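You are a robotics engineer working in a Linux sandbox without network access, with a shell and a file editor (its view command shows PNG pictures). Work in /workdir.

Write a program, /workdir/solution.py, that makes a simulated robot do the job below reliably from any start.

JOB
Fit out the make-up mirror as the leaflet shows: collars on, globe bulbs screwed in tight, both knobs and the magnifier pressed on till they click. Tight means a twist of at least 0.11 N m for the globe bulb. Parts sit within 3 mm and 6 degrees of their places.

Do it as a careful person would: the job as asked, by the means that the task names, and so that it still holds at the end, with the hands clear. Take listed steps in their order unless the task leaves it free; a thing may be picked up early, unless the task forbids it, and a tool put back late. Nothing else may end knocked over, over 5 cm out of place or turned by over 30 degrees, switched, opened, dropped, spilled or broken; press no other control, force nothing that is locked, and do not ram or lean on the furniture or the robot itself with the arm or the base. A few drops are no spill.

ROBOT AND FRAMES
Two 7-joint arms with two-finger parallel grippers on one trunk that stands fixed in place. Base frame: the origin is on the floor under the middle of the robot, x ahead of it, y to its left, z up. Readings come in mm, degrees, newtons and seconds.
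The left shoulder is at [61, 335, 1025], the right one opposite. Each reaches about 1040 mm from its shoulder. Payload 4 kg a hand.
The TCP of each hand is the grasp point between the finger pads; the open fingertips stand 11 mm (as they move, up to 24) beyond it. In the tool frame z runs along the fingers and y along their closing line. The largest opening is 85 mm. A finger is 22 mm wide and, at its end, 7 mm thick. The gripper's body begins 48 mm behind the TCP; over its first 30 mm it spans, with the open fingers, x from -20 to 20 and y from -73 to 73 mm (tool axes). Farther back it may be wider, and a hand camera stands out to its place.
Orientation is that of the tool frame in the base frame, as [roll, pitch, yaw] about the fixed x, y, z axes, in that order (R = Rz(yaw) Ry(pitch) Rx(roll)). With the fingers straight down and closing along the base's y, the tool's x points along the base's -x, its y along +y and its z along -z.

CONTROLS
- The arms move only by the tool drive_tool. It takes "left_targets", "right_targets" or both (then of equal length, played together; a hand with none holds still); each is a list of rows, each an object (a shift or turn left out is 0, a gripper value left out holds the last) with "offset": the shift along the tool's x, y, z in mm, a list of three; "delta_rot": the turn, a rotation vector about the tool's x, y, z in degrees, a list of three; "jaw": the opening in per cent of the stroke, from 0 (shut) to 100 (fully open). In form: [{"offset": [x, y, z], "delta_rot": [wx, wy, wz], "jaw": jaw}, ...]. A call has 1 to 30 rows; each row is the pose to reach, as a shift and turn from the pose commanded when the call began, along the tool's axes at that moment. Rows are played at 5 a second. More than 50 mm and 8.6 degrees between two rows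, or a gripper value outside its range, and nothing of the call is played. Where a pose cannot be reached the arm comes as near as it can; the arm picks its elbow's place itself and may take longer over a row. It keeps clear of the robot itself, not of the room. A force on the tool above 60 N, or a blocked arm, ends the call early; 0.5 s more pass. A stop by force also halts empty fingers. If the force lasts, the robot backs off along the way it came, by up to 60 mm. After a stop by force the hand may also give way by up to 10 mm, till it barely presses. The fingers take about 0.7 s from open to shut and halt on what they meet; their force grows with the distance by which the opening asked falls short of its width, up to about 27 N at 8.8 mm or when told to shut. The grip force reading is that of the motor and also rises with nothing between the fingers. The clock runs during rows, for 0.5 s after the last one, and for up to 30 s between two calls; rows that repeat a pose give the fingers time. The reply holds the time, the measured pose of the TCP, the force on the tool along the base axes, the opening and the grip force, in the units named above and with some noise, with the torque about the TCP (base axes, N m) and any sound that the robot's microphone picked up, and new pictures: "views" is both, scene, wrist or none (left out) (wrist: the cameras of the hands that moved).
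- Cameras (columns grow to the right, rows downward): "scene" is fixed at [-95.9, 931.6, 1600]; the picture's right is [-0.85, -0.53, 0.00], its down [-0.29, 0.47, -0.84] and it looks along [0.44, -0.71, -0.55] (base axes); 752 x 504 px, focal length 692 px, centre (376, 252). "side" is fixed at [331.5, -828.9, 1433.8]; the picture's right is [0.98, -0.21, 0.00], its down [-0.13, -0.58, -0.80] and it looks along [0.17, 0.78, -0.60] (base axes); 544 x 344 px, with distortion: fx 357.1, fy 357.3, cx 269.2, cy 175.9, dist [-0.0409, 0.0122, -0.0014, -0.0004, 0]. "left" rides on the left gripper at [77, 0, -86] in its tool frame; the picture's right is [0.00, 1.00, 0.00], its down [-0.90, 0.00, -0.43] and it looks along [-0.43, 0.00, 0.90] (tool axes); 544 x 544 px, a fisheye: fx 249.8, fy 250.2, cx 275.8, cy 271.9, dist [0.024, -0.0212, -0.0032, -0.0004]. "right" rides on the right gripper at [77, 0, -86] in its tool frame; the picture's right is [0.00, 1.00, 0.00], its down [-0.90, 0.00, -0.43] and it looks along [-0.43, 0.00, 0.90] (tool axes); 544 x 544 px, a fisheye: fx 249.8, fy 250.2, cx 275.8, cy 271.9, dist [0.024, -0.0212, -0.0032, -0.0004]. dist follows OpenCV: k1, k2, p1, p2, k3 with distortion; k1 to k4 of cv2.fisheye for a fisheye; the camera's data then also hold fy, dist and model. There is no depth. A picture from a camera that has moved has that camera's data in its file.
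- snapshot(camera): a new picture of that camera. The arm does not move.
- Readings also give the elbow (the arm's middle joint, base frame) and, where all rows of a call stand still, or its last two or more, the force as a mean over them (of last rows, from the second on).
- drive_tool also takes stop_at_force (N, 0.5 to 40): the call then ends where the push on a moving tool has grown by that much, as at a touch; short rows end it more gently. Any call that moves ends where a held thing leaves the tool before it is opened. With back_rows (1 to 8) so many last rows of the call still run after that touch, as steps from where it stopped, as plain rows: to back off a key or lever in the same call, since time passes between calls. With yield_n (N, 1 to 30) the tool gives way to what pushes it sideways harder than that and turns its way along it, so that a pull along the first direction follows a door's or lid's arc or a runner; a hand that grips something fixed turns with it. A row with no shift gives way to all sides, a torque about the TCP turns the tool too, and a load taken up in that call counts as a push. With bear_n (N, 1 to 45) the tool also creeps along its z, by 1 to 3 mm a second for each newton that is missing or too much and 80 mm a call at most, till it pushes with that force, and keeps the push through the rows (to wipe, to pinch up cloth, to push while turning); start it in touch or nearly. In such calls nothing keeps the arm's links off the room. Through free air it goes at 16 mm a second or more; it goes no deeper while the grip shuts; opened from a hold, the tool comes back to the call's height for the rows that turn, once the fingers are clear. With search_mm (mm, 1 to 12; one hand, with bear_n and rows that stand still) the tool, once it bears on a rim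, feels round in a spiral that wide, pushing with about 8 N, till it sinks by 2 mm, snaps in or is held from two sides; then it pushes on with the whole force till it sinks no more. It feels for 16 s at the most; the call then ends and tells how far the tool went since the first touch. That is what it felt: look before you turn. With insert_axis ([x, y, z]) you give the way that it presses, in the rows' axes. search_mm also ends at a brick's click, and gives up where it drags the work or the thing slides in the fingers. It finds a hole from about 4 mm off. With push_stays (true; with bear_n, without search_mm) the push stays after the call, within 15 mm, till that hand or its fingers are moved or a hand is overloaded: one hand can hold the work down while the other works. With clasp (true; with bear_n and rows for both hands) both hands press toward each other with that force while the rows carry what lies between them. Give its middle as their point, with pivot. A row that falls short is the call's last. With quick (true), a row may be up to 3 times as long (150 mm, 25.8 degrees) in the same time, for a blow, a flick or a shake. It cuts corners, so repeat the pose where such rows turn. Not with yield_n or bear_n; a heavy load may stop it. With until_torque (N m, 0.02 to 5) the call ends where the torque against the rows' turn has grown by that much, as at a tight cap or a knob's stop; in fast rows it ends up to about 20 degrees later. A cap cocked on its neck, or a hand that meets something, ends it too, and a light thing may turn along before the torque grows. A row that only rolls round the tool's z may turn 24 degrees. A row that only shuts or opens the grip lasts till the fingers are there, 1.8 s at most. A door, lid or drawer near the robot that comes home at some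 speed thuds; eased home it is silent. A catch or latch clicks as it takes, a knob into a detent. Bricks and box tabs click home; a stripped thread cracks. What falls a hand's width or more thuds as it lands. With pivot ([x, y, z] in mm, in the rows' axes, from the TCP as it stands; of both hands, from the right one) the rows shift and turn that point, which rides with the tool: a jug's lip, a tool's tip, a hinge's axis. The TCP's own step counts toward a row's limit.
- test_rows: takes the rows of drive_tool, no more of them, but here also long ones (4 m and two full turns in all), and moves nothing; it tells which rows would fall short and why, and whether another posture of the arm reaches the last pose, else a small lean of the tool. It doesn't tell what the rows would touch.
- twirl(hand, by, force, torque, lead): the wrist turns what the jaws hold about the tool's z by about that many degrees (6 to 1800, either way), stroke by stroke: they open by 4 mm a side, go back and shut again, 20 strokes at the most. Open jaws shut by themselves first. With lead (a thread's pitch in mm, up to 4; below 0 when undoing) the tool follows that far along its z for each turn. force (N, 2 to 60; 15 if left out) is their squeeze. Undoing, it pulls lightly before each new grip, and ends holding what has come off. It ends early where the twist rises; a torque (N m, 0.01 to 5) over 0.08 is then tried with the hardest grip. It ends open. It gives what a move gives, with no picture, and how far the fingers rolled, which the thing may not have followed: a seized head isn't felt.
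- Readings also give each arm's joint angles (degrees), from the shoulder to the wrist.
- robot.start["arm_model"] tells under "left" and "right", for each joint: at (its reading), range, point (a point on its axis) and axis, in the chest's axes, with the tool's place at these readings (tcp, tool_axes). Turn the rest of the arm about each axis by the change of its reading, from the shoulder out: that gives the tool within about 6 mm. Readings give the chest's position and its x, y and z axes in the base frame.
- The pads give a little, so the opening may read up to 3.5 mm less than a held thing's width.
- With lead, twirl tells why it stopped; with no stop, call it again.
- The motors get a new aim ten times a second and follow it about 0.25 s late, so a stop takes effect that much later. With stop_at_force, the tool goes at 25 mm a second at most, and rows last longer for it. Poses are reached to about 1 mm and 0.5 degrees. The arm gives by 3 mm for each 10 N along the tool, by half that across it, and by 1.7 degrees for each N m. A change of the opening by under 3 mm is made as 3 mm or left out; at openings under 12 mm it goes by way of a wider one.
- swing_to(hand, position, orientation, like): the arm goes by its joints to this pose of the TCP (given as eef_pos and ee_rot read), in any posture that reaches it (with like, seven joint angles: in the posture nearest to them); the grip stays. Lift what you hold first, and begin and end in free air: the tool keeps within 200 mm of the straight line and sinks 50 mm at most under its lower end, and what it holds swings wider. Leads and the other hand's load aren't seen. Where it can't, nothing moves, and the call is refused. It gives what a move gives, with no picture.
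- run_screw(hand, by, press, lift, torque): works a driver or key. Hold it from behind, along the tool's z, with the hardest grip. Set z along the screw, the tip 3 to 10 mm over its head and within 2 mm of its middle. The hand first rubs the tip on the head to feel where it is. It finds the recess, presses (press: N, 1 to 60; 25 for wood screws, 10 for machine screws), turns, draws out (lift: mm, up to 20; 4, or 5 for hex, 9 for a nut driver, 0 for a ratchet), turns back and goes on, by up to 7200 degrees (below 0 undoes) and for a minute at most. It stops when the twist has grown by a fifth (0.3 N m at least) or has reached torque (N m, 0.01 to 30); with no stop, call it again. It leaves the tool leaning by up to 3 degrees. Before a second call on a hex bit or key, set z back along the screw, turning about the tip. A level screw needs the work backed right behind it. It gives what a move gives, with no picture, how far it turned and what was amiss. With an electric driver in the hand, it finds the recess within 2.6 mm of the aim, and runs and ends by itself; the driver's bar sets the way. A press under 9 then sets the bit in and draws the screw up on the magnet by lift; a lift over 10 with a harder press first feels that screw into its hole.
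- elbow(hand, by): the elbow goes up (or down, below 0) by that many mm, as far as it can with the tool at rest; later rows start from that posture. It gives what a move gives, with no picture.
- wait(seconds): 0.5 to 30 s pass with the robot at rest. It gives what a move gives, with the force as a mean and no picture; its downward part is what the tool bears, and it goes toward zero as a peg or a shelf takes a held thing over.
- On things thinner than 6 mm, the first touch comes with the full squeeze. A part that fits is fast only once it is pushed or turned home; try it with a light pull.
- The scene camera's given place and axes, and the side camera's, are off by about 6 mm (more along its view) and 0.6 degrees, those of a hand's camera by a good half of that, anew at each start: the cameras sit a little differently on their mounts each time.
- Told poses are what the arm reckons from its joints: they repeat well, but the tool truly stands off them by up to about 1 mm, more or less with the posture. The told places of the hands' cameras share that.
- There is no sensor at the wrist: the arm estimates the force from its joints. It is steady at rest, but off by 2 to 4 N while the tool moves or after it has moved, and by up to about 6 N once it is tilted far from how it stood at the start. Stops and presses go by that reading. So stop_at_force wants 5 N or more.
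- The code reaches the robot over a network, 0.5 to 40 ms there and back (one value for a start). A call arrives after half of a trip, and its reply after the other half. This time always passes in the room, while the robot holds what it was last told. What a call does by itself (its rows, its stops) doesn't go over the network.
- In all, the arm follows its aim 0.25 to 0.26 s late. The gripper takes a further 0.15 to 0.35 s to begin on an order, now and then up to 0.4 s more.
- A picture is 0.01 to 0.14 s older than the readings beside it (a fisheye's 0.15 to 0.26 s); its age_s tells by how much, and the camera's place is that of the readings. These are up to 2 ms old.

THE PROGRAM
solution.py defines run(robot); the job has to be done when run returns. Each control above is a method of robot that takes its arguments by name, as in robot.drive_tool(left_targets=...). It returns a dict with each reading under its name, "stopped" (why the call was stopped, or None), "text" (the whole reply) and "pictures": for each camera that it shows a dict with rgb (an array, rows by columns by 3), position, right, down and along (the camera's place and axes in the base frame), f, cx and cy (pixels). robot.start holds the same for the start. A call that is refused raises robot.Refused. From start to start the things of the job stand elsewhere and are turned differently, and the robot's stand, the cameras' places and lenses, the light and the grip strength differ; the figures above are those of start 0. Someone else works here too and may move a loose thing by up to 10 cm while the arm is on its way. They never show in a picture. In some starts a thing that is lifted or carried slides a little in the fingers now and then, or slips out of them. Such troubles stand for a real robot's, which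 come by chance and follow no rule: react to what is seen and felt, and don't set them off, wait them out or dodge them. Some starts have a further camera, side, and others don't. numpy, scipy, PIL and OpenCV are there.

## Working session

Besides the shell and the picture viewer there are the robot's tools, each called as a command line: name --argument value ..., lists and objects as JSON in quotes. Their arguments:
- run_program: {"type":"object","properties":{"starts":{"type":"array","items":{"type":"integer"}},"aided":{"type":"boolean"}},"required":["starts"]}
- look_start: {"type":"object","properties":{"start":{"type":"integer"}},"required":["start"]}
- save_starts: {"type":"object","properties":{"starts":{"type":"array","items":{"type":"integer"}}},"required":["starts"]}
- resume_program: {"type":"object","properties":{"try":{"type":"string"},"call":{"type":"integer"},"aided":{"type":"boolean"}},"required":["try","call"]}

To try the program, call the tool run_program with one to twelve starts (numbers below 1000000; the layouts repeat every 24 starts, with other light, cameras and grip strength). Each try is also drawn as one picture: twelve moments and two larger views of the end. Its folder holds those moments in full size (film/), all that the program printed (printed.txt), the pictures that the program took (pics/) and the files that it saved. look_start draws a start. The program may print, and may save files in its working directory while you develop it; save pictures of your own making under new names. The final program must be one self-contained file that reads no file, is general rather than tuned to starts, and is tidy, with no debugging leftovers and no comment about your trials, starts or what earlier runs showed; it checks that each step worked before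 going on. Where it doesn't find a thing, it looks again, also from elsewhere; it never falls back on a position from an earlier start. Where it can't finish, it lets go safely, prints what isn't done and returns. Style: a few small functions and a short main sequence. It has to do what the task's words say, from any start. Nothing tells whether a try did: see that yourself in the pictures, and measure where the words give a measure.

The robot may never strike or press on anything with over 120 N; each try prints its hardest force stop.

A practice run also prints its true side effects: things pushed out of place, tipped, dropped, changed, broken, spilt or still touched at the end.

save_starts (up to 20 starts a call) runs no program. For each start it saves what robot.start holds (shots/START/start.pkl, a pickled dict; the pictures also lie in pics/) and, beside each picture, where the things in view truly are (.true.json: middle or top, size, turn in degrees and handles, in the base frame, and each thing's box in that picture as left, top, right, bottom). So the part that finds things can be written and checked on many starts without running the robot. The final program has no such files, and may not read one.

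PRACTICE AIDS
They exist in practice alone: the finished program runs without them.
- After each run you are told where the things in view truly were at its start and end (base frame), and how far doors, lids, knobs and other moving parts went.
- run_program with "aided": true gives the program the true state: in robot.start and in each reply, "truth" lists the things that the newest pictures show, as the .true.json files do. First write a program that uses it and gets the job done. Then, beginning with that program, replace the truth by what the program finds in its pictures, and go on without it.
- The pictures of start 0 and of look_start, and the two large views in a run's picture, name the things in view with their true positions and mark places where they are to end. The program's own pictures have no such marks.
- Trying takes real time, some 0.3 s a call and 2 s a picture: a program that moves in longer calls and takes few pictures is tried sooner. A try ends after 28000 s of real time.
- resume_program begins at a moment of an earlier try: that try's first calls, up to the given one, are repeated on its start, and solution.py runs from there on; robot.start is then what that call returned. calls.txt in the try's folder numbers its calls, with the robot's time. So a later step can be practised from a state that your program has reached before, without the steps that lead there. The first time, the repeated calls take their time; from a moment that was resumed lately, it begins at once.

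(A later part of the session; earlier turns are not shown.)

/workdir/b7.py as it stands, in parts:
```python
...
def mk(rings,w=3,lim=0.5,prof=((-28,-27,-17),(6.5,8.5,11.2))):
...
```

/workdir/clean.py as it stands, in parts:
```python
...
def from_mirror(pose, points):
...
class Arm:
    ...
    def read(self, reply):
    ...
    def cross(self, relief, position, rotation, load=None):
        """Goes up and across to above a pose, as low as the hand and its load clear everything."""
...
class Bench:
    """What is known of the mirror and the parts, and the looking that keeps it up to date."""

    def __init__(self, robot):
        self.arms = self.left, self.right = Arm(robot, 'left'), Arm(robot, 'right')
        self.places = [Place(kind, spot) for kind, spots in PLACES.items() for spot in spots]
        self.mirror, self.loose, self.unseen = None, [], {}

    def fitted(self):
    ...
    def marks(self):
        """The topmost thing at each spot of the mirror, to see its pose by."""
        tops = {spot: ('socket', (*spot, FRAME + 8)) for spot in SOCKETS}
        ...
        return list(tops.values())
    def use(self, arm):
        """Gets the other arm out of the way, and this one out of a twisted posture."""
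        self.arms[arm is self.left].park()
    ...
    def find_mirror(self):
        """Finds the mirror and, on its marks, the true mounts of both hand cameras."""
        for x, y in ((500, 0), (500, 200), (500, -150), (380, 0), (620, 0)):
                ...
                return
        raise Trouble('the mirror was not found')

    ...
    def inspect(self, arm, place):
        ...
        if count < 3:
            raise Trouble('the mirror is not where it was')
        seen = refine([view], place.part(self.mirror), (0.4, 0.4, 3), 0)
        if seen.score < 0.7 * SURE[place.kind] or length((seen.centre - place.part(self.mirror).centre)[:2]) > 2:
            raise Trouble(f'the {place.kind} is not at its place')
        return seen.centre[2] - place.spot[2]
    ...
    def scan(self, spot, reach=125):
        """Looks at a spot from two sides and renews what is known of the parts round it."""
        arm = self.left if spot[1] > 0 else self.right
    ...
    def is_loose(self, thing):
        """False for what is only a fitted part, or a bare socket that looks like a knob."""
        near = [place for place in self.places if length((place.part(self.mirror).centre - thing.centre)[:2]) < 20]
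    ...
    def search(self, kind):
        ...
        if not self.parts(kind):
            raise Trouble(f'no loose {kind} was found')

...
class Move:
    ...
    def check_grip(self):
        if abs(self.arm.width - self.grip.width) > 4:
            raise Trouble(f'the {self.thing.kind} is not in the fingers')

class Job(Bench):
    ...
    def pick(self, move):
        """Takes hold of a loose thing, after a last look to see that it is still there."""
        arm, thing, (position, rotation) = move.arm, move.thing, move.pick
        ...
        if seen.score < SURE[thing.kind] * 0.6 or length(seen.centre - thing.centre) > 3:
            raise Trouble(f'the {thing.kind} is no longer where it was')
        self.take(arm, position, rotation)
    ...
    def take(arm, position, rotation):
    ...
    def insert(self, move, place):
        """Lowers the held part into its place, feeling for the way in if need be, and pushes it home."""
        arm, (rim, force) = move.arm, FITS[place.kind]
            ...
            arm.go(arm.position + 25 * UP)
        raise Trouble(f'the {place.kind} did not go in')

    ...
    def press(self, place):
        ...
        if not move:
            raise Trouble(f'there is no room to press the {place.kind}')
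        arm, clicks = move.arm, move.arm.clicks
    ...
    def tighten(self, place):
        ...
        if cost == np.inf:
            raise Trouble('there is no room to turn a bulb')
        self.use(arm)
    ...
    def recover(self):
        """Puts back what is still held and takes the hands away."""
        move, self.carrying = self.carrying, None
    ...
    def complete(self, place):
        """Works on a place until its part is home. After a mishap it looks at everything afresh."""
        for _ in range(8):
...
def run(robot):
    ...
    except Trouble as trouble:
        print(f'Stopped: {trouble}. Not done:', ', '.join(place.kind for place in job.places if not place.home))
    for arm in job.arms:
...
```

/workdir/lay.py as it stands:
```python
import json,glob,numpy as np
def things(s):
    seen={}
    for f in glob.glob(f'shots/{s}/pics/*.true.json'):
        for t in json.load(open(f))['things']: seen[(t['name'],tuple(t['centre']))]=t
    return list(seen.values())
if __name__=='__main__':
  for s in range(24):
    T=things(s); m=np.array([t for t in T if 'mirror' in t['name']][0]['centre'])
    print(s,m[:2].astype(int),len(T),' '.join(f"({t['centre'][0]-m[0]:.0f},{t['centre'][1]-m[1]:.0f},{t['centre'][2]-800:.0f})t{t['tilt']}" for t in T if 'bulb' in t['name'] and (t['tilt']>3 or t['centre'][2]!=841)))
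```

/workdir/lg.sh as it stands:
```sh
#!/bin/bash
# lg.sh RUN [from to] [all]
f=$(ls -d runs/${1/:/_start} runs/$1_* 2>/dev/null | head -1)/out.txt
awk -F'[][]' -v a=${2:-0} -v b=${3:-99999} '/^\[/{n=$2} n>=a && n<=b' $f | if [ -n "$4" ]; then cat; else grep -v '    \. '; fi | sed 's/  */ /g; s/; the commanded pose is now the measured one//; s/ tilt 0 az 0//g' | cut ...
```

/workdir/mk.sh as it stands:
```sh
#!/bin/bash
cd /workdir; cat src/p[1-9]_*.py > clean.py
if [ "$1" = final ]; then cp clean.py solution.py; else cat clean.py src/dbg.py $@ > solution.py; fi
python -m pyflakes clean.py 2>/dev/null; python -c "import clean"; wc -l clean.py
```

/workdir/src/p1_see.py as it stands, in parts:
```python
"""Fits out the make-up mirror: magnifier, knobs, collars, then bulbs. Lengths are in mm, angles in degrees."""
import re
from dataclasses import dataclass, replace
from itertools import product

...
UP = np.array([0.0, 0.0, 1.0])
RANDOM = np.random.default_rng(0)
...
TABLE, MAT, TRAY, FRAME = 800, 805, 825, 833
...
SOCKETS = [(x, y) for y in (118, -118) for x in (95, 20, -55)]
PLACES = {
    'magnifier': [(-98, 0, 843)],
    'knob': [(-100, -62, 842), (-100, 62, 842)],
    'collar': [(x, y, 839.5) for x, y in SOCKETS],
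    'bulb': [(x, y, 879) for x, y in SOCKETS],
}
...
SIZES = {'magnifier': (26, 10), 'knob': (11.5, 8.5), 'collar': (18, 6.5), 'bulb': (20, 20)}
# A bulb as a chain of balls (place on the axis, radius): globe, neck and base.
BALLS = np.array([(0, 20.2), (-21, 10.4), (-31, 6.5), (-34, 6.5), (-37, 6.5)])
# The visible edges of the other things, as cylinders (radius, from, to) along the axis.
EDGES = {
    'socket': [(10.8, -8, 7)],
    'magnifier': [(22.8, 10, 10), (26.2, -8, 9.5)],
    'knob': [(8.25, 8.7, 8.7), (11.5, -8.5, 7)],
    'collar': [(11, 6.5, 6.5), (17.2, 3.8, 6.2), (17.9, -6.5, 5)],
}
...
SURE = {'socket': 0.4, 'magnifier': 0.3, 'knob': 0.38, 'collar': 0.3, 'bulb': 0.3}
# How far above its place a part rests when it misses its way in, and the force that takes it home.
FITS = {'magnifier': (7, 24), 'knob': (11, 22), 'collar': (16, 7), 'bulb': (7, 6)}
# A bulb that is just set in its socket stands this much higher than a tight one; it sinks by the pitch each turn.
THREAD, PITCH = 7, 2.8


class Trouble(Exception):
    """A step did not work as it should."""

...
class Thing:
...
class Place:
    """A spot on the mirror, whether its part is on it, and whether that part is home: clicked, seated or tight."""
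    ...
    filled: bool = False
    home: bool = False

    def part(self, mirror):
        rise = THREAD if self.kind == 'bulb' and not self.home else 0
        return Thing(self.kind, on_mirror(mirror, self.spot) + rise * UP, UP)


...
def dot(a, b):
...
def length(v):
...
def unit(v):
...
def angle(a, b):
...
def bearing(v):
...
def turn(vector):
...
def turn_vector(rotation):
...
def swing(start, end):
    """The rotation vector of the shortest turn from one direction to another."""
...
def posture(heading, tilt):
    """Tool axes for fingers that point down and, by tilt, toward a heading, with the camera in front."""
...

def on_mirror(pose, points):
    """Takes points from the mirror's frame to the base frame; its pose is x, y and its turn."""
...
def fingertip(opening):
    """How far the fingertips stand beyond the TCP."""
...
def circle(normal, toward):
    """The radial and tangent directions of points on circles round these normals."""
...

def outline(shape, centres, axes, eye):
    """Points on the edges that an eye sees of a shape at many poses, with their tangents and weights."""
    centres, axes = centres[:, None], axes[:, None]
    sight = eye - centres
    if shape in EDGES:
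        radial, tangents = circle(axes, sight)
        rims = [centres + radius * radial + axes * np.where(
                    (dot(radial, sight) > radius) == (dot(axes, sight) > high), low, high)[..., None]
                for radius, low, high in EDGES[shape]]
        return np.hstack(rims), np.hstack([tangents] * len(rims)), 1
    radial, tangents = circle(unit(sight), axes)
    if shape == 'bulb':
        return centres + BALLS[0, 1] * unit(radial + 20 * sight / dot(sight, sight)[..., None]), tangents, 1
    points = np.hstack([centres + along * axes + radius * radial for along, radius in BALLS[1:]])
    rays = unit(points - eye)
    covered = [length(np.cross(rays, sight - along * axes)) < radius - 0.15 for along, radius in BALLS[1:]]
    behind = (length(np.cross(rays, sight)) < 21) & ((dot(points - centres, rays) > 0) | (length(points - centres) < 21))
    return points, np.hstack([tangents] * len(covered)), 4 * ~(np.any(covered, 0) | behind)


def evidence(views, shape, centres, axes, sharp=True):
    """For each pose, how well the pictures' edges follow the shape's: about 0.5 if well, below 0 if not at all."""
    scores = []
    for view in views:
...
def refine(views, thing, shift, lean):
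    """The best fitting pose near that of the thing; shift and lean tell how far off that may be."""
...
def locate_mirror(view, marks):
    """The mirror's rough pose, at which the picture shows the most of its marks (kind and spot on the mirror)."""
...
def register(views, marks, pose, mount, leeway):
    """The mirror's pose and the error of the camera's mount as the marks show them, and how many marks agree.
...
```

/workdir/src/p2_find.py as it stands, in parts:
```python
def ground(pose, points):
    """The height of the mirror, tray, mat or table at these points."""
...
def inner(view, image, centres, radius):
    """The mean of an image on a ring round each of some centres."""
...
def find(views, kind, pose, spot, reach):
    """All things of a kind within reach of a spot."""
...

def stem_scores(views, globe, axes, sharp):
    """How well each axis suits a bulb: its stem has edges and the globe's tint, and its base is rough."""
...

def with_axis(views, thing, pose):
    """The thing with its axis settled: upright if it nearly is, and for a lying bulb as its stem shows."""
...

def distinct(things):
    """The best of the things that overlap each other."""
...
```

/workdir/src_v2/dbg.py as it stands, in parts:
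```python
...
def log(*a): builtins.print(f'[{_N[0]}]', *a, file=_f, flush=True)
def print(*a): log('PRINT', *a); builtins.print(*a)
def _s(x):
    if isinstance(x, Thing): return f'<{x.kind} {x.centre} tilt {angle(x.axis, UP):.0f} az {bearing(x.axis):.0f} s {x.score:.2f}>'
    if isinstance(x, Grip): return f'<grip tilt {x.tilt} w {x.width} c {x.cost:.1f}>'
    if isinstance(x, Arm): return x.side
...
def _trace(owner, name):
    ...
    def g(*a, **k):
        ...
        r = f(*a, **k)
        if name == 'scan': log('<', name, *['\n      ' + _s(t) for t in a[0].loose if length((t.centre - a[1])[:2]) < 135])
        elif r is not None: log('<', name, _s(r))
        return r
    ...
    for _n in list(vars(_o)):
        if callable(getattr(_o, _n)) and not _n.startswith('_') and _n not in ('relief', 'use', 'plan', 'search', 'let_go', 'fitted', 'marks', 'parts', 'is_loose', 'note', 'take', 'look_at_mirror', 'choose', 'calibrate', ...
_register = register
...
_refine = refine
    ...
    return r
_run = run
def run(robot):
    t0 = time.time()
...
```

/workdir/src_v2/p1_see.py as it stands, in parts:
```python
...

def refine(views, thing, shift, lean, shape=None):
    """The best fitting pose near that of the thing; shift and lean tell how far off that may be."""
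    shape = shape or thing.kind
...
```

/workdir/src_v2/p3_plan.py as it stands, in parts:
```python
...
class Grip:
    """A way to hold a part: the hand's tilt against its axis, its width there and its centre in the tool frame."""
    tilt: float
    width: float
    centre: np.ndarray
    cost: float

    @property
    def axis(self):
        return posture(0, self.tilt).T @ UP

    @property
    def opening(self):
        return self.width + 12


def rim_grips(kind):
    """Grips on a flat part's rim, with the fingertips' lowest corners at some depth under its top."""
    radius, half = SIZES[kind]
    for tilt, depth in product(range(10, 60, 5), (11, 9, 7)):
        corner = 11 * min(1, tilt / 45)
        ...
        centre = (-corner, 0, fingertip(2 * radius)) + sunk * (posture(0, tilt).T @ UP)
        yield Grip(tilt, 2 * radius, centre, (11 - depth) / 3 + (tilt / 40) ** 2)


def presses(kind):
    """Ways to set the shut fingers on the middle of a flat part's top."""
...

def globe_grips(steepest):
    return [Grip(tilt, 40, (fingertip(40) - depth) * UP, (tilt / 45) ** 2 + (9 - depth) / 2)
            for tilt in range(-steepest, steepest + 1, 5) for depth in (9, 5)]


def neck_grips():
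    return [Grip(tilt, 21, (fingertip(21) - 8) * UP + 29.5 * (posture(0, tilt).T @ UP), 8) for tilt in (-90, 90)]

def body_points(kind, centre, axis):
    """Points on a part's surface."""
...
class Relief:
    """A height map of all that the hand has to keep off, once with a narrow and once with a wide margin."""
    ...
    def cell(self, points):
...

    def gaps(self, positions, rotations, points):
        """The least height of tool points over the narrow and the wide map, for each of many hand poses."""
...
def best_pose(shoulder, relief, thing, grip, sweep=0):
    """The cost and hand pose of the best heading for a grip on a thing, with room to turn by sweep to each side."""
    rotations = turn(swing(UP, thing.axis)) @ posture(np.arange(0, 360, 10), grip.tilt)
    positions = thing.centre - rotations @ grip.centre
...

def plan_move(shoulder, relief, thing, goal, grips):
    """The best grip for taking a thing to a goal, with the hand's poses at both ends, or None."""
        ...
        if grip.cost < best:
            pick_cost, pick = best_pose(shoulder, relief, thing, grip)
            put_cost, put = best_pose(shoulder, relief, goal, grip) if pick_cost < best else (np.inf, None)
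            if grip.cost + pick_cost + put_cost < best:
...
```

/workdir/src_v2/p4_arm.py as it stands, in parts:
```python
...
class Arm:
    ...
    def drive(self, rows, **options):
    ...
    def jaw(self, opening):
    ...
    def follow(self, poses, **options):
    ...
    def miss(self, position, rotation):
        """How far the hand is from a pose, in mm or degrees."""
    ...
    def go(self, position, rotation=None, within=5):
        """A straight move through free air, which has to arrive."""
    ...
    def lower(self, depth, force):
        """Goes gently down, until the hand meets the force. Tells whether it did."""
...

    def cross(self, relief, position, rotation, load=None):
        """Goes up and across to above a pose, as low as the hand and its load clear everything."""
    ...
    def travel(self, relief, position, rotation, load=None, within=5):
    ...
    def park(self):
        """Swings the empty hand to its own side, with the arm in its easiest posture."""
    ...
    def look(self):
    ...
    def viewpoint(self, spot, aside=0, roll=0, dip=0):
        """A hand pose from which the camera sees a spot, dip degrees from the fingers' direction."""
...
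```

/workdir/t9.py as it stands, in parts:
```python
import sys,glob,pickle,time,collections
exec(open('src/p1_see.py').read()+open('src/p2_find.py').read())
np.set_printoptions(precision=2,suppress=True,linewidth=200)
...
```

```bash
cd /workdir; python - <<'E'
s=open('b7.py').read()
a=s.index('R3=')
s=s[:a]+'''
clean.outline=mk([(-17,11.2),(-27,8.5),(-27.5,6.5),(-41.5,6)],4)
def sc(views,globe,axes,we,wp,wr,sharp):
    scores = we*evidence(views, 'stem', globe + 0 * axes, axes, sharp)
    for view in views:
        pale = np.exp(-(length(view.tint - inner(view, view.tint, globe[None], 10)) / 0.12) ** 2)
        for along, radius in BALLS[1:]:
            scores += wp*inner(view, pale, globe + along * axes, 0.75 * radius) / (4 * len(views))
        if wr: scores += wr*inner(view, pale * view.rough, globe - 34 * axes, 3) / len(views)
    return scores
def est(views,g,pose,coarse,fine,sig=0.07):
    axes = unit(RANDOM.standard_normal((3000, 3))); tips = g - 42 * axes
    axes = axes[tips[:, 2] > ground(pose, tips) - 6]
    axes = unit(axes[sc(views, g, axes,*coarse).argmax()] + RANDOM.normal(0, sig, (1500, 3)))
    return unit(axes[np.argsort(sc(views, g, axes,*fine))[-30:]].mean(0))
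variants={'e0':((0,1,1,False),(1,1,0,True),0.1),'e.3':((.3,1,1,False),(1,1,0,True),0.08),'e.5s':((.5,1,1,True),(1,1,0,True),0.07),'same':((.5,1,1,True),(.5,1,1,True),0.05),'same1':((1,1,1,True),(1,1,1,True),0.05),'r2':((1,1,2,True),(1,1,0,True),0.06)}
E={k:[] for k in variants}
for c in cases:
    vs=[V(l) for l in c['ls']]; d=c['globe']-c['truth']
    for k,o in variants.items():
        ax=est(vs,c['globe'],c['pose'],*o)
        E[k].append((angle(ax,UP)-c['tilt'],((bearing(ax)-bearing(d)+180)%360-180)*np.sin(np.radians(c['tilt']))))
off={c['name']:int(max(angle(c['globe']-l['pic']['position'],l['pic']['along']) for l in c['ls'])) for c in cases}
for k,e in E.items():
    e=np.array(e); print(k,'median',np.median(e[:,0]).round(1),np.percentile(abs(e[:,0]),[50,80,90,95,100]),'az',np.percentile(abs(e[:,1]),[50,90,100]),[(c['name'][4:],off[c['name']]) for c,x in zip(cases,e) if abs(x[0])>8 or abs(x[1])>14])
'''
open('b8.py','w').write(s)
E
time python b8.py
```

```text
e0 median -0.3 [ 1.2  7.5 18.3 35.9 58.9] az [  3.2   8.6 168.2] [('start10', 3), ('start14', 3), ('start0/58', 46), ('start0/69', 30), ('start0/78', 21), ('start0/66', 45), ('start1/56', 34), ('start14/60', 53), ('start14/62', 38), ('start14/66', 41), ('start14/73', 49), ('start14/90', 46), ('start5/66', 40), ('start5/66', 40), ('start5/68', 33), ('start5/87', 44), ('start5/101', 42), ('start5/108', 29), ('start5/133', 54), ('start5/214', 29), ('start8/56', 45), ('start8/58', 40), ('start8/60', 29), ('start8/67', 18), ('start8/88', 29), ('start8/100', 19)]
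e.3 median -0.7 [ 1.1  2.8  6.3 28.2 58.9] az [  3.2   7.3 170.1] [('start10', 3), ('start0/58', 46), ('start0/69', 30), ('start14/60', 53), ('start14/62', 38), ('start14/73', 49), ('start14/90', 46), ('start5/66', 40), ('start5/87', 44), ('start5/101', 42), ('start5/108', 29), ('start5/133', 54), ('start5/214', 29)]
e.5s median -0.8 [ 1.   1.9  2.8  4.  48.7] az [  3.1   6.9 144.8] [('start14/60', 53), ('start14/90', 46), ('start5/87', 44), ('start5/133', 54), ('start8/56', 45)]
same median -0.4 [ 1.2  2.2  2.8  4.7 57. ] az [  2.8   6.6 144.1] [('start14/60', 53), ('start14/90', 46), ('start5/87', 44), ('start5/133', 54)]
same1 median -0.5 [ 1.   2.   3.   4.2 29.2] az [  2.9   6.8 174. ] [('start14/60', 53), ('start14/73', 49), ('start14/90', 46), ('start5/87', 44), ('start5/101', 42), ('start5/133', 54)]
r2 median -0.7 [ 1.   2.   3.   3.7 56.6] az [  3.    7.2 169.2] [('start14/60', 53), ('start14/90', 46), ('start5/101', 42), ('start5/133', 54)]
real	2m34.137s
user	2m33.325s
sys	0m3.273s
```

```bash
cd /workdir; python - <<'E'
p='src/p1_see.py'; s=open(p).read()
a=s.index('def outline'); b=s.index('def evidence')
s=s[:a]+'''def outline(shape, centres, axes, eye):
    """Points on the edges that an eye sees of a shape at many poses, with their tangents and weights."""
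    centres, axes = centres[:, None], axes[:, None]
    sight = eye - centres
    if shape == 'bulb':
        radial, tangents = circle(unit(sight), axes)
        return centres + BALLS[0, 1] * unit(radial + 20 * sight / dot(sight, sight)[..., None]), tangents, 1
    radial, tangents = circle(axes, sight)
    if shape in EDGES:
        rims = [radius * radial + axes * np.where(
                    (dot(radial, sight) > radius) == (dot(axes, sight) > high), low, high)[..., None]
                for radius, low, high in EDGES[shape]]
        return centres + np.hstack(rims), np.hstack([tangents] * len(rims)), 1
    along = np.linspace(-41, -18, 24)[:, None]
    flanks = along * axes + np.interp(along, *STEM.T) * np.resize((1, -1), (24, 1)) * unit(np.cross(axes, sight))
    points = np.hstack([height * axes + radius * radial for height, radius in STEM] + [flanks])
    facing, rays = dot(radial - axes / 2, sight) > 0, unit(points - sight)
    shown = np.hstack([facing] * len(STEM) + [np.ones_like(facing)])
    behind_globe = (length(np.cross(rays, sight)) < 20) & (dot(points, rays) > 0)
    return centres + points, np.hstack([tangents] * len(STEM) + [axes + 0 * flanks]), shown & ~behind_globe


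'''+s[b:]
s=s.replace('''# A bulb as a chain of balls (place on the axis, radius): globe, neck and base.
BALLS = np.array([(0, 20.2), (-21, 10.4), (-31, 6.5), (-34, 6.5), (-37, 6.5)])
''','''# A bulb as a chain of balls (place on the axis, radius), and the rings that show on its stem.
BALLS = np.array([(0, 20.2), (-21, 10.4), (-31, 6.5), (-34, 6.5), (-37, 6.5)])
STEM = np.array([(-41.5, 6.2), (-27.5, 6.5), (-27, 8.5), (-17, 11.2)])
''')
open(p,'w').write(s)
p='src/p2_find.py'; s=open(p).read()
a=s.index('def stem_scores'); b=s.index('def with_axis')
s=s[:a]+'''def stem_scores(view, globe, axes):
    """How well each axis suits a bulb: its stem has edges and the globe's tint, and its base is rough."""
    pale = np.exp(-(length(view.tint - inner(view, view.tint, globe[None], 10)) / 0.12) ** 2)
    tinted = np.mean([inner(view, pale, globe + along * axes, 0.75 * radius) for along, radius in BALLS[1:]], 0)
    return 3 * evidence([view], 'stem', globe + 0 * axes, axes) + tinted + inner(view, pale * view.rough, globe - 34 * axes, 3)


'''+s[b:]
a=s.index('    axes = unit(RANDOM.standard_normal((3000'); b=s.index('def distinct')
s=s[:a]+'''    axis = np.zeros(3)
    for spread, count in ((1, 1), (0.05, 60)):
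        axes = unit(RANDOM.normal(axis, spread, (4000, 3)))
        axes = axes[(thing.centre - 42 * axes)[:, 2] > ground(pose, thing.centre - 42 * axes) - 6]
        scores = sum(stem_scores(view, thing.centre, axes) for view in views)
        axis = unit(axes[np.argsort(-scores)[:count]].mean(0))
    return replace(thing, axis=axis)


'''+s[b:]
open(p,'w').write(s)
E
./mk.sh; time python b1.py
```

```text
923 clean.py
016_start14/60 103 -0.5 -15.1; 016_start14/73 102 25.1 -4.7; 016_start14/90 103 -40.2 136.7; 016_start5/133 102 -25.0 -61.1; 016_start8/74 96 -6.9 0.1; 
  tilt err pct [ 1.   2.   2.6  3.4 40.2] az [  2.8   6.9 136.7] bad 5
real	0m58.189s
user	0m54.032s
sys	0m4.969s
```

```bash
cd /workdir; python -c "
from lay import *
for t in things(8):
    if 'bulb' in t['name']: print(t)
"; W=200 ./lg.sh 016:8 | grep -n -A8 '> scan' | grep -E 'bulb' | awk '{print $2,$3,$4,$5,$6,$7,$8,$9,$10}' | sort | uniq | head -20; W=200 ./lg.sh 016:8 | grep -E '> complete bulb'; head -5 runs/016_start8/calls.txt; sed -n 335,345p runs/016_start8/calls.txt | cut -c1-150
```

```text
{'name': 'globe bulb', 'centre': [500.0, -202.0, 821.0], 'size': [40.0, 40.0, 64.0], 'yaw': 94.0, 'tilt': 78, 'foot_top_z': [787.0, 856.0], 'box': [72, 250, 89, 283]}
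{'name': 'globe bulb', 'centre': [585.0, -269.0, 841.0], 'size': [40.0, 40.0, 64.0], 'yaw': -90.0, 'tilt': 0, 'foot_top_z': [809.0, 872.0], 'box': [56, 297, 76, 319]}
{'name': 'globe bulb', 'centre': [647.0, -269.0, 841.0], 'size': [40.0, 40.0, 64.0], 'yaw': -90.0, 'tilt': 0, 'foot_top_z': [809.0, 872.0], 'box': [66, 318, 86, 341]}
{'name': 'globe bulb', 'centre': [495.0, -388.0, 825.0], 'size': [40.0, 40.0, 64.0], 'yaw': -58.0, 'tilt': 96, 'foot_top_z': [798.0, 853.0], 'box': [24, 254, 41, 276]}
{'name': 'globe bulb', 'centre': [564.0, -391.0, 822.0], 'size': [40.0, 40.0, 64.0], 'yaw': -135.0, 'tilt': 77, 'foot_top_z': [789.0, 855.0], 'box': [34, 278, 49, 304]}
{'name': 'globe bulb', 'centre': [715.0, -316.0, 822.0], 'size': [40.0, 40.0, 64.0], 'yaw': 25.0, 'tilt': 77, 'foot_top_z': [790.0, 854.0], 'box': [69, 334, 90, 355]}
<bulb [ 487. -398.3 825.3] tilt 100 az -125
<bulb [ 487.1 -398.7 825. ] tilt 99 az
<bulb [ 487.4 -398.4 825.2] tilt 97 az -126
<bulb [ 511.2 -204.6 824.2] tilt 79 az -8
<bulb [ 511.4 -204.6 824.4] tilt 75 az -9
<bulb [ 511.4 -204.6 825.2] tilt 76 az -8
<bulb [ 511.5 -204.8 825.1] tilt 77 az -9
<bulb [ 511.6 -204.4 824.3] tilt 77 az -8
<bulb [ 511.6 -204.7 824. ] tilt 76 az
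<bulb [ 511.6 -204.8 825. ] tilt 76 az
<bulb [ 511.6 -204.8 825.1] tilt 77 az -9
<bulb [ 511.6 -204.9 824.5] tilt 75 az -9
<bulb [ 511.8 -204.5 824.3] tilt 77 az -8
<bulb [ 511.9 -204.2 824.9] tilt 83 az -8
<bulb [ 511.9 -204.6 824.6] tilt 78 az -8
<bulb [ 512. -204.1 824.6] tilt 78 az -8
<bulb [ 512. -204.1 825.4] tilt 171 az -157
<bulb [ 512. -204.2 824.1] tilt 80 az -8
<bulb [ 512. -204.4 824.6] tilt 76 az -8
<bulb [ 512. -204.5 824.2] tilt 80 az -8
[341] > complete bulb(95, 118)
[486] > complete bulb(20, 118)
[600] > complete bulb(-55, 118)
[717] > complete bulb(95, -118)
[831] > complete bulb(20, -118)
[945] > complete bulb(-55, -118)
1 7.4 s swing_to
2 14.8 s swing_to
3 17.7 s drive_tool
4 18.4 s drive_tool
5 18.4 s snapshot
335 481.5 s drive_tool
336 482.9 s drive_tool
337 484.0 s drive_tool
338 485.7 s drive_tool
339 486.6 s drive_tool
340 487.4 s drive_tool
341 487.4 s snapshot
342 488.9 s drive_tool
343 490.2 s drive_tool
344 491.2 s drive_tool
345 491.9 s drive_tool
```

```bash
cd /workdir; python - <<'E'
p='src/p1_see.py'; s=open(p).read()
s=s.replace("FITS = {'magnifier': (7, 24), 'knob': (11, 22)","FITS = {'magnifier': (7, 28), 'knob': (11, 22)")
s=s.replace('''THREAD, PITCH = 7, 2.8
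''','''THREAD, PITCH = 7, 2.8
# Spots from which the whole table round the mirror is seen.
SPOTS = [(x, y, 820) for y in (0, 140, -140, 280, -280, 420, -420, 550, -550) for x in (-85, 45, 160)
         if x < 160 or abs(y) > 215]
''')
s=s.replace('''    home: bool = False

    def part(self, mirror):
        rise = THREAD if self.kind == 'bulb' and not self.home else 0
''','''    home: bool = False
    turned: float = 0.0

    def part(self, mirror):
        rise = max(THREAD - PITCH * self.turned / 360, 0) if self.kind == 'bulb' else 0
''')
open(p,'w').write(s)

p='src/p3_plan.py'; s=open(p).read()
s=s.replace('''    """A way to hold a part: the hand's tilt against its axis, its width there and its centre in the tool frame."""
    tilt: float
    width: float
    centre: np.ndarray
    cost: float

    @property
    def axis(self):
        return posture(0, self.tilt).T @ UP
''','''    """A way to hold a part: the hand's tilt against its axis, its width there and its centre in the tool frame."""
    tilt: float
    width: float
    centre: np.ndarray
    cost: float
    roll: float = 0.0

    def rotation(self, heading):
        return posture(heading, self.tilt) @ turn(self.roll * UP)

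    @property
    def axis(self):
        return UP @ self.rotation(0)
''')
a=s.index('def neck_grips'); b=s.index('def body_points')
s=s[:a]+'''def gap_grips():
    """Grips for a bulb that lies along a narrow gap: on its two ends, or across its base."""
    for tilt, (width, along, cost, roll) in product((-90, -78, 78, 90), ((62, 12, 8, 90), (13, 40, 9, 0))):
        grip = Grip(tilt, width, (fingertip(width) - 5) * UP, cost, roll)
        yield replace(grip, centre=grip.centre + along * grip.axis)


'''+s[b:]
s=s.replace("@ posture(np.arange(0, 360, 10), grip.tilt)","@ grip.rotation(np.arange(0, 360, 10))")
open(p,'w').write(s)
E
cat > src/p5_job.py <<'E'


# ---------------------------------------------------------------- keeping track

class Bench:
    """What is known of the mirror and the parts, and the looking that keeps it up to date."""

    def __init__(self, robot):
        self.arms = self.left, self.right = Arm(robot, 'left'), Arm(robot, 'right')
        self.places = [Place(kind, spot) for kind, spots in PLACES.items() for spot in spots]
        self.mirror, self.loose, self.unseen = None, [], list(SPOTS)

    def parts(self, kind):
        return [thing for thing in self.loose if thing.kind == kind]

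    def relief(self, without=None):
        things = self.loose + [place.part(self.mirror) for place in self.places if place.filled]
        return Relief(self.mirror, [t for t in things if not without or length(t.centre - without.centre) > 10])

    def marks(self):
        """The topmost thing at each spot of the mirror, to see its pose by."""
        tops = {spot: ('socket', (*spot, FRAME + 8)) for spot in SOCKETS}
        tops.update({place.spot[:2]: (place.kind, place.spot) for place in self.places if place.home})
        return list(tops.values())

    def use(self, arm):
        """Gets the other arm out of the way, and this one out of a twisted posture."""
        self.arms[arm is self.left].park()
        if abs(arm.joints[2]) > 70 or abs(arm.joints[4]) > 110:
            arm.park()

    def find_mirror(self):
        """Finds the mirror and, on its marks, the true mounts of both hand cameras."""
        for x, y in ((500, 0), (500, 200), (500, -150), (380, 0), (620, 0)):
            self.use(self.left)
            self.left.park()
            self.left.go(np.array([x, y, 1050]), posture(-15, 30), within=30)
            self.mirror = locate_mirror(self.left.look(), self.marks())
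            if self.calibrate(self.right) and self.calibrate(self.left):
                return
        raise Trouble('the mirror was not found')

    def overview(self, arm, roll=0):
        """A picture of the whole mirror."""
        self.use(arm)
        arm.jaw(85)
        arm.travel(self.relief(), *arm.viewpoint(on_mirror(self.mirror, (20, 0, 845)), 0, roll, 13), within=30)
        return arm.look()

    def calibrate(self, arm):
        views = [self.overview(arm, roll * arm.sign) for roll in (70, 0, -70)]
        mirror, mount, count = register(views, self.marks(), self.mirror, arm.mount, (8, 8, 12, 1))
        if count >= 10:
            self.mirror, arm.mount = mirror, mount
        return count >= 10

    def track(self, arm, view):
        """Follows any small shift of the mirror in a picture. Returns how many marks were seen."""
        self.mirror, _, count = register([view], self.marks(), self.mirror, arm.mount, (2, 0.5, 0.01, 0.001))
        return count

    def inspect(self, arm, place):
        """Checks that the mirror has stayed, and that a part which has not proved it by touch is at its place."""
        view = self.overview(arm)
        if self.track(arm, view) < 3:
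            raise Trouble('the mirror is not where it was')
        if not place.home:
            seen = refine([view], place.part(self.mirror), (0.4, 0.4, 2), 0)
            place.filled = seen.score > 0.7 * SURE[place.kind] and self.sits(seen, place)
            if not place.filled:
                raise Trouble(f'the {place.kind} is not at its place')

    def sits(self, thing, place):
        off = thing.centre - place.part(self.mirror).centre
        return thing.kind == place.kind and length(off[:2]) < 3 and abs(off[2]) < 3.5 and angle(thing.axis, UP) < 10

    def is_loose(self, thing):
        """False for what is only a fitted part, or a bare socket that looks like a knob."""
        near = [place for place in self.places if length((place.part(self.mirror).centre - thing.centre)[:2]) < 20]
        return not near or any(place.kind == thing.kind and not place.filled for place in near)

    def scan(self, spot, reach=125):
        """Looks at a spot from two sides and renews what is known of the parts round it."""
        arm = self.left if spot[1] > 0 else self.right
        self.use(arm)
        arm.jaw(85)
        views = []
        for pose in sorted((arm.viewpoint(spot, aside) for aside in (-60, 60)), key=lambda p: arm.miss(*p)):
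            arm.travel(self.relief(), *pose, within=30)
            views.append(arm.look())
        found = [thing for kind in SIZES for thing in find(views, kind, self.mirror, spot, reach)]
        found = [with_axis(views, thing, self.mirror) for thing in distinct(found)]
        for place in self.places:
            place.filled = place.filled or any(self.sits(thing, place) for thing in found)
        found = [thing for thing in found if self.is_loose(thing)]
        self.loose = found + [old for old in self.loose if length((old.centre - spot)[:2]) > reach - 15
                              and all(length(old.centre - new.centre) > 20 for new in found)]

    def search(self, kind):
        """Looks over the table, the likeliest spots first, until all parts of a kind that are needed are known."""
        likeliest = np.array([-30, -340 if kind == 'bulb' else 320, 820])
        self.unseen.sort(key=lambda spot: length(spot - likeliest))
        while self.unseen and len(self.parts(kind)) < sum(p.kind == kind and not p.filled for p in self.places):
            self.scan(on_mirror(self.mirror, self.unseen.pop(0)))
        if not self.parts(kind):
            raise Trouble(f'no loose {kind} was found')


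# ---------------------------------------------------------------- the job

@dataclass
class Move:
    """The plan for taking a thing to a goal: by which arm and grip, from which hand pose to which."""
    thing: Thing
    goal: Thing
    arm: Arm
    grip: Grip
    pick: tuple
    put: tuple

    def load(self):
        return body_points(self.thing.kind, self.grip.centre, self.grip.axis)

    def holds(self):
        return abs(self.arm.width - self.grip.width) < 4

    def check_grip(self):
        if not self.holds():
            raise Trouble(f'the {self.thing.kind} is not in the fingers')


class Job(Bench):
    carrying = None

    def plan(self, thing, goal, grips, sweep=0):
        relief = self.relief(thing)
        for arm in sorted(self.arms, key=lambda a: length(thing.centre - a.shoulder)):
            plan = plan_move(arm.shoulder, relief, thing, goal, grips, sweep)
            if plan:
                return Move(thing, goal, arm, *plan)

    def route(self, thing, goal):
        if thing.kind != 'bulb':
            return self.plan(thing, goal, rim_grips(thing.kind))
        return self.plan(thing, goal, globe_grips(-65, 65)) or self.detour(thing, goal)

    def detour(self, bulb, goal):
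        """A move that lays a bulb on a free spot, turned so that it can be taken to its goal from there."""
        relief = self.relief(bulb)
        grips = [grip for grip in globe_grips(-130, 130) + gap_grips()
                 if best_pose(self.right.shoulder, relief, bulb, grip)[0] < np.inf]
        for heading, y, x in product((0, 45, -45, 90, -90), (-480, -290, -530, -365), (60, 110, 10, -40)):
            spot = on_mirror(self.mirror, (x, y, 0))
            floor = relief.floor(spot)
            if grips and floor:
                lying = Thing('bulb', spot + (floor + 20.7) * UP, -posture(heading, -77)[:, 2])
                move = self.plan(bulb, lying, grips)
                if move and self.plan(lying, goal, globe_grips(40, 60)):
                    return move

    def choose(self, goal):
        """The move of a freshly seen part toward a goal. Lying bulbs go first, while there is most room."""
        for attempt in range(6):
            self.search(goal.kind)
            parts = sorted(self.parts(goal.kind),
                           key=lambda t: (t.kind == 'bulb' and t.axis[2] > 0.9, length(t.centre - goal.centre)))
            part = next((thing for thing in parts if self.route(thing, goal)), parts[attempt % len(parts)])
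            self.scan(part.centre)
            for thing in self.parts(goal.kind):
                move = length(thing.centre - part.centre) < 20 and self.route(thing, goal)
                if move:
                    return move
        raise Trouble(f'no {goal.kind} lies where it can be gripped')

    def pick(self, move):
        """Takes hold of a loose thing, after a last look to see that it is still there."""
        arm, thing, (position, rotation) = move.arm, move.thing, move.pick
        self.use(arm)
        arm.jaw(move.grip.opening)
        arm.travel(self.relief(), position + 45 * UP, rotation)
        seen = refine([arm.look()], thing, (1.5, 1.5, 0), 0)
        if seen.score < SURE[thing.kind] * 0.6 or length(seen.centre - thing.centre) > 3:
            raise Trouble(f'the {thing.kind} is no longer where it was')
        arm.take(position, rotation)
        move.check_grip()
        self.loose.remove(thing)
        self.carrying = move

    def set_down(self, move, pose, lying):
        """Puts the held thing down with the hand at this pose, and notes how it then lies."""
        move.arm.travel(self.relief(), pose[0] + 15 * UP, pose[1], move.load())
        move.arm.lower(17, 6)
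        self.carrying = None
        self.loose.append(lying)
        move.arm.let_go()

    def line_up(self, move, place, height):
        """Sees the held part and its place in one picture, and brings the part upright to this height over it."""
        arm, grip, (position, rotation) = move.arm, move.grip, move.put
        arm.cross(self.relief(), short_of(position + height * UP, rotation), rotation, move.load())
        view = arm.look()
        self.track(arm, view)
        move.check_grip()
        held = Thing(place.kind, arm.position + arm.rotation @ grip.centre, arm.rotation @ grip.axis)
        seen = refine([view], held, (2, 2, 0.3), 6)
        if place.kind != 'bulb' and seen.score > SURE[place.kind] * 0.6:
            held = seen if angle(seen.axis, UP) > 6 else replace(seen, axis=UP)
        level = turn(swing(held.axis, UP))
        position = place.part(self.mirror).centre + height * UP - level @ (held.centre - arm.position)
        arm.travel(self.relief(), position, level @ arm.rotation, move.load(), within=1.2)

    def insert(self, move, place):
        """Lowers the held part into its place, feeling for the way in if need be, and pushes it home."""
        arm, (rim, force) = move.arm, FITS[place.kind]
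        for _ in range(3):
            self.line_up(move, place, rim + 4)
            seat, clicks = arm.position - (rim + 4) * UP, arm.clicks
            arm.lower(rim + 6, 6)
            if arm.position[2] > seat[2] + 0.35 * rim:
                arm.drive([{}] * 10, bear_n=9, search_mm=5, insert_axis=(-UP @ arm.rotation).tolist())
            move.check_grip()
            off = arm.position - seat
            if -5 < off[2] < 0.4 * rim and length(off[:2]) < 9 and arm.lower(5 + force, force):
                self.carrying, place.filled, place.turned = None, True, 0
                place.home = arm.clicks > clicks and place.kind in CLICKING
                return arm.let_go()
            arm.go(arm.position + 30 * UP)
        raise Trouble(f'the {place.kind} did not go in')

    def put_on(self, place):
        goal = place.part(self.mirror)
        move = self.choose(goal)
        self.pick(move)
        if move.goal is not goal:
            return self.set_down(move, move.put, move.goal)
        self.insert(move, place)
        if place.kind != 'bulb':
            self.inspect(move.arm, place)

    def press(self, place):
        """Presses with shut fingers on a part that has not clicked yet."""
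        part = place.part(self.mirror)
        move = self.plan(part, part, presses(place.kind))
        if not move:
            raise Trouble(f'there is no room to press the {place.kind}')
        arm, clicks, (position, rotation) = move.arm, move.arm.clicks, move.put
        self.use(arm)
        arm.jaw(0)
        arm.travel(self.relief(), position + 10 * UP, rotation, within=1.2)
        firm = arm.lower(45, 35)
        place.home = arm.clicks > clicks or (firm and abs(arm.position[2] - position[2]) < 4)
        arm.let_go()
        self.inspect(arm, place)

    def tighten(self, place):
        """Screws a bulb in by strokes round its own axis, until it is down and stops the hand twice in a row."""
        bulb = place.part(self.mirror)
        move = self.plan(bulb, bulb, globe_grips(0, 45), sweep=STROKE // 2)
        if not move:
            raise Trouble('there is no room to turn a bulb')
        arm, grip, (position, middle) = move.arm, move.grip, move.put

        def pose(progress):
            rotation = turn((STROKE / 2 - progress) * UP) @ middle
            return place.part(self.mirror).centre - rotation @ grip.centre, rotation

        self.use(arm)
        arm.jaw(grip.opening)
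        arm.travel(self.relief(), short_of(position + 45 * UP, middle), middle)
        self.track(arm, arm.look())
        arm.travel(self.relief(), pose(0)[0] + 35 * UP, pose(0)[1])
        arm.take(*pose(0))
        stalls = 0
        for _ in range(25):
            place.filled = move.holds()
            move.check_grip()
            before = arm.rotation
            stopped = arm.follow([pose(p) for p in np.linspace(0, STROKE, 15)[1:]], until_torque=0.45)
            stroke = length(turn_vector(before.T @ arm.rotation))
            place.turned += stroke
            stalls = stalls + 1 if stopped and stroke < 25 else 0
            place.home = stalls >= 2 and place.turned > 0.85 * 360 * THREAD / PITCH
            if place.home or stalls > 4:
                break
            arm.jaw(grip.opening)
            arm.follow([pose(p) for p in np.linspace(stroke, 0, int(stroke / 7) + 2)[1:]])
            arm.go(*pose(0))
            arm.jaw(0)
        arm.let_go()
        self.inspect(arm, place)

    def free_hands(self):
        """Puts back what is still held and takes the hands away."""
        move = self.carrying
        if move:
            move.arm.jaw(0)
            if move.arm.width > 8:
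                self.set_down(move, move.pick, move.thing)
        self.carrying = None
        for arm in self.arms:
            if not arm.parked:
                arm.let_go()

    def recover(self, place):
        """After a mishap: frees the hands, then looks afresh at the mirror and at where the hands were."""
        spots = [np.r_[arm.position[:2], 825] for arm in self.arms if not arm.parked]
        self.free_hands()
        self.unseen = list(SPOTS)
        if not self.calibrate(self.right if place.kind == 'bulb' else self.left):
            self.find_mirror()
        for spot in spots + [place.part(self.mirror).centre]:
            self.scan(spot)

    def complete(self, place):
        """Works on a place until its part is home."""
        mishap = None
        for _ in range(10):
            try:
                if mishap:
                    self.recover(place)
                mishap = None
                if not place.filled:
                    self.put_on(place)
                if place.kind == 'collar':
                    place.home = place.filled
                elif place.filled and not place.home:
                    (self.press if place.kind in CLICKING else self.tighten)(place)
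                if place.home:
                    return
            except Trouble as trouble:
                mishap = trouble
        raise mishap or Trouble(f'a {place.kind} does not go home')


def run(robot):
    job = Job(robot)
    try:
        job.find_mirror()
        for place in job.places:
            job.complete(place)
    except Trouble as trouble:
        print(f'Stopped: {trouble}. Not done:', ', '.join(place.kind for place in job.places if not place.home))
        with suppress(Trouble):
            job.free_hands()
    for arm in job.arms:
        with suppress(Trouble):
            arm.park()
E
python - <<'E'
p='/workdir/src/p1_see.py'; s=open(p).read()
s=s.replace("import re\n","import re\nfrom contextlib import suppress\n")
s=s.replace('''# A bulb that is just set in its socket stands this much higher than a tight one; it sinks by the pitch each turn.
THREAD, PITCH = 7, 2.8
''','''CLICKING = 'magnifier', 'knob'
# How much higher than a tight bulb one stands that is just set in, its sinking each turn, and one stroke of the hand.
THREAD, PITCH, STROKE = 7, 2.8, 80
''')
s=s.replace('''def on_mirror(''','''def short_of(position, rotation):
    """A hand position somewhat short of another, from which the camera sees past the fingers to their goal."""
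    return position - 45 * unit(rotation[:, 0] * (1, 1, 0))


def on_mirror(''')
open(p,'w').write(s)
p='/workdir/src/p3_plan.py'; s=open(p).read()
s=s.replace('''    radius, half = SIZES[kind]
    for tilt, depth''','''    (radius, half), grips = SIZES[kind], []
    for tilt, depth''').replace('''        yield Grip(tilt, 2 * radius, centre, (11 - depth) / 3 + (tilt / 40) ** 2)
''','''        grips.append(Grip(tilt, 2 * radius, centre, (11 - depth) / 3 + (tilt / 40) ** 2))
    return grips
''')
s=s.replace('def globe_grips(steepest):','def globe_grips(least, most):').replace('range(-steepest, steepest + 1, 5)','range(least, most + 1, 5)')
a=s.index('    for tilt, (width, along, cost, roll)'); b=s.index('def body_points')
s=s[:a]+'''    return [Grip(tilt, width, (fingertip(width) - 5) * UP + along * UP @ posture(0, tilt) @ turn(roll * UP), cost, roll)
            for tilt in (-90, -78, 78, 90) for width, along, cost, roll in ((62, 12, 8, 90), (13, 40, 9, 0))]


'''+s[b:]
s=s.replace('''    def gaps(self''','''    def floor(self, spot):
        """The height of the bare table or mat round a spot, or None if there is anything else."""
        around = spot + np.vstack([radius * circle(UP, UP)[0] for radius in (15, 30, 45)])
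        heights = self.maps[0][tuple(self.cell(around).T)]
        return heights[0] if heights.max() == heights.min() <= MAT else None

    def gaps(self''')
s=s.replace('def plan_move(shoulder, relief, thing, goal, grips):','def plan_move(shoulder, relief, thing, goal, grips, sweep):').replace('relief, thing, grip)\n            put_cost, put = best_pose(shoulder, relief, goal, grip) if','relief, thing, grip, sweep)\n            put_cost, put = best_pose(shoulder, relief, goal, grip, sweep) if')
open(p,'w').write(s)
p='/workdir/src/p4_arm.py'; s=open(p).read()
s=s.replace('''    def cross(self''','''    def take(self, position, rotation):
        """Comes down to a pose with open fingers, and shuts them."""
        self.go(position + 25 * UP, rotation, within=1.2)
        if self.lower(self.position[2] - position[2], 10) and self.position[2] > position[2] + 2:
            raise Trouble('the fingers met something on their way down')
        self.jaw(0)

    def let_go(self):
        self.jaw(self.width + 12)
        self.go(self.position + 45 * UP)

    def cross(self''')
open(p,'w').write(s)
p='/workdir/src/dbg.py'; s=open(p).read()
s=s.replace("'calibrate', 'line_up', 'insert')","'calibrate', 'line_up', 'insert', 'route', 'sits', 'track', 'overview', 'detour')")
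s=s.replace("def refine(views, thing, shift, lean, shape=None):\n    r = _refine(views, thing, shift, lean, shape)","def refine(views, thing, shift, lean, shape=None):\n    r = _refine(views, thing, shift, lean)")
s=s.replace("f'<grip tilt {x.tilt} w {x.width} c {x.cost:.1f}>'","f'<grip tilt {x.tilt} w {x.width} c {x.cost:.1f}>'")
s=s.replace("_run = run\n","""_with_axis = with_axis
def with_axis(views, thing, pose):
    r = _with_axis(views, thing, pose)
    for v in views: _LOG[v.idx]['fits'].append(('stem' if r.kind == 'bulb' and r.axis[2] < 1 else r.kind, r.centre, r.axis))
    return r
_run = run
""")
s=s.replace("log('<', name, *['\\n      '","log('<', name, 'pic', len(_LOG) - 2, *['\\n      '")
open(p,'w').write(s)
E
cd /workdir; ./mk.sh; grep -n "scan" src/dbg.py
```

```text
958 clean.py
42:        if name == 'scan': log('<', name, 'pic', len(_LOG) - 2, *['\n      ' + _s(t) for t in a[0].loose if length((t.centre - a[1])[:2]) < 135])
```

```bash
cd /workdir; python - <<'E'
p='/workdir/src/p3_plan.py'; s=open(p).read()
s=s.replace('''def gap_grips''','''def turning_grips():
    """Grips for screwing a bulb in: the more upright the hand, the less the arm has to swing."""
    return [replace(grip, cost=6 * grip.cost) for grip in globe_grips(0, 45)]


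def gap_grips''')
open(p,'w').write(s)
p='/workdir/src/p5_job.py'; s=open(p).read()
s=s.replace("self.plan(bulb, bulb, globe_grips(0, 45), sweep","self.plan(bulb, bulb, turning_grips(), sweep")
s=s.replace('''        if place.kind != 'bulb':
            self.inspect(move.arm, place)
''','''        self.inspect(move.arm, place)
''')
s=s.replace('''"""Checks that the mirror has stayed, and that a part which has not proved it by touch is at its place."""''','''"""Checks that the mirror has stayed, and that a flat part which has not clicked sits at its place."""''').replace("        if not place.home:\n            seen","        if not place.home and place.kind != 'bulb':\n            seen")
open(p,'w').write(s)
E
./mk.sh; cat > g4.py <<'E'
from clean import *
import time,sys
np.set_printoptions(precision=0,suppress=True,linewidth=200)
class R: start={**{f'{s}_{k}':v for s in('left','right') for k,v in dict(eef_pos=[0,0,0],ee_rot=[0,0,0],width=85,**{'joint angles':[0]*7}).items()},'text':'','stopped':None}
rng=np.random.default_rng(int(sys.argv[1]))
for n in range(24):
    j=Job(R); j.mirror=np.array([rng.choice([625,675,725]),rng.choice([-130,-80,-30,20,70]),0.])
    nb=rng.choice([0,3,5])
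    for p in j.places[:9+nb]: p.filled=p.home=True; p.turned=900
    while True:
        g=np.array([rng.uniform(-140,60),rng.uniform(-188,-170),825.2]); az=rng.uniform(-180,180); ax=-posture(az,-77)[:,2]
        tip=g-38*ax
        if (tip[1]<-157 or tip[0]<-142) and (tip[1]>-201 or not -140<tip[0]<60): break
    b=Thing('bulb',on_mirror(j.mirror,g),ax); j.loose=[b]
    if nb==0: j.loose+=[Thing('bulb',on_mirror(j.mirror,(x,-239,853)),UP) for x in (-102,-40,22) if rng.random()<.7]
    t=time.time(); goal=j.places[9+nb].part(j.mirror); m=j.route(b,goal)
    print(j.mirror[:2],'fitted',nb,'tray',len(j.loose)-1,g[:2],int(az),'->',m and ('direct' if m.goal is goal else 'detour',m.arm.side,m.grip.tilt,m.grip.width,from_mirror(j.mirror,m.goal.centre)[:2],int(bearing(m.goal.axis))),round(time.time()-t,1))
E
python g4.py 0
```

```text
962 clean.py
[725.  20.] fitted 3 tray 0 [-139. -173.] -167 -> ('detour', 'right', 78, 62, array([  10., -480.]), 45) 2.1
[625.  20.] fitted 5 tray 0 [-105. -172.] 14 -> ('detour', 'right', 90, 13, array([  10., -480.]), 0) 1.3
[625. -80.] fitted 3 tray 0 [-134. -186.] 61 -> ('direct', 'right', 45, 40, array([  95., -118.]), 0) 0.2
[675. -30.] fitted 3 tray 0 [ -17. -181.] 178 -> ('detour', 'right', 78, 62, array([ -40., -480.]), 0) 1.7
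[725.  70.] fitted 3 tray 0 [-113. -175.] 9 -> ('detour', 'right', 78, 13, array([  10., -480.]), 45) 2.7
[725. -80.] fitted 0 tray 3 [ -43. -172.] 156 -> None 1.1
[725. -30.] fitted 3 tray 0 [  -6. -184.] 159 -> None 1.0
[ 675. -130.] fitted 3 tray 0 [-119. -177.] 153 -> ('detour', 'right', 78, 62, array([ -40., -480.]), 0) 1.4
[675. -30.] fitted 3 tray 0 [  59. -171.] -14 -> ('detour', 'right', -78, 62, array([ -40., -480.]), 0) 1.2
[725.  70.] fitted 5 tray 0 [  45. -171.] -174 -> None 1.1
[625.  70.] fitted 0 tray 1 [  51. -185.] 170 -> ('detour', 'right', 78, 62, array([  10., -480.]), 0) 1.4
[725. -80.] fitted 0 tray 2 [ -32. -180.] 155 -> None 1.0
[ 675. -130.] fitted 5 tray 0 [-137. -174.] 4 -> ('detour', 'right', 90, 13, array([ -40., -480.]), 0) 1.4
[725.  70.] fitted 5 tray 0 [-127. -173.] -155 -> None 1.0
[675. -80.] fitted 0 tray 2 [-115. -183.] 31 -> ('detour', 'right', 90, 62, array([ -40., -480.]), 0) 1.4
[675. -30.] fitted 0 tray 2 [ -57. -173.] 45 -> None 0.8
[625. -30.] fitted 0 tray 2 [-111. -181.] 147 -> None 1.1
[725.  70.] fitted 5 tray 0 [-138. -181.] -151 -> ('direct', 'right', -55, 40, array([ -55., -118.]), 0) 0.3
[625.  20.] fitted 3 tray 0 [  33. -187.] -42 -> ('detour', 'right', 85, 40, array([  10., -480.]), 0) 1.2
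[625. -30.] fitted 3 tray 0 [ -61. -172.] 22 -> None 0.8
[725. -30.] fitted 5 tray 0 [ -35. -179.] -147 -> None 1.0
[625. -30.] fitted 5 tray 0 [ -24. -177.] 166 -> ('detour', 'right', 78, 62, array([  10., -480.]), 0) 1.5
[ 625. -130.] fitted 3 tray 0 [   9. -185.] -40 -> ('detour', 'right', 70, 40, array([  10., -480.]), 0) 1.1
[675.  70.] fitted 0 tray 1 [   5. -186.] -37 -> None 0.8
```

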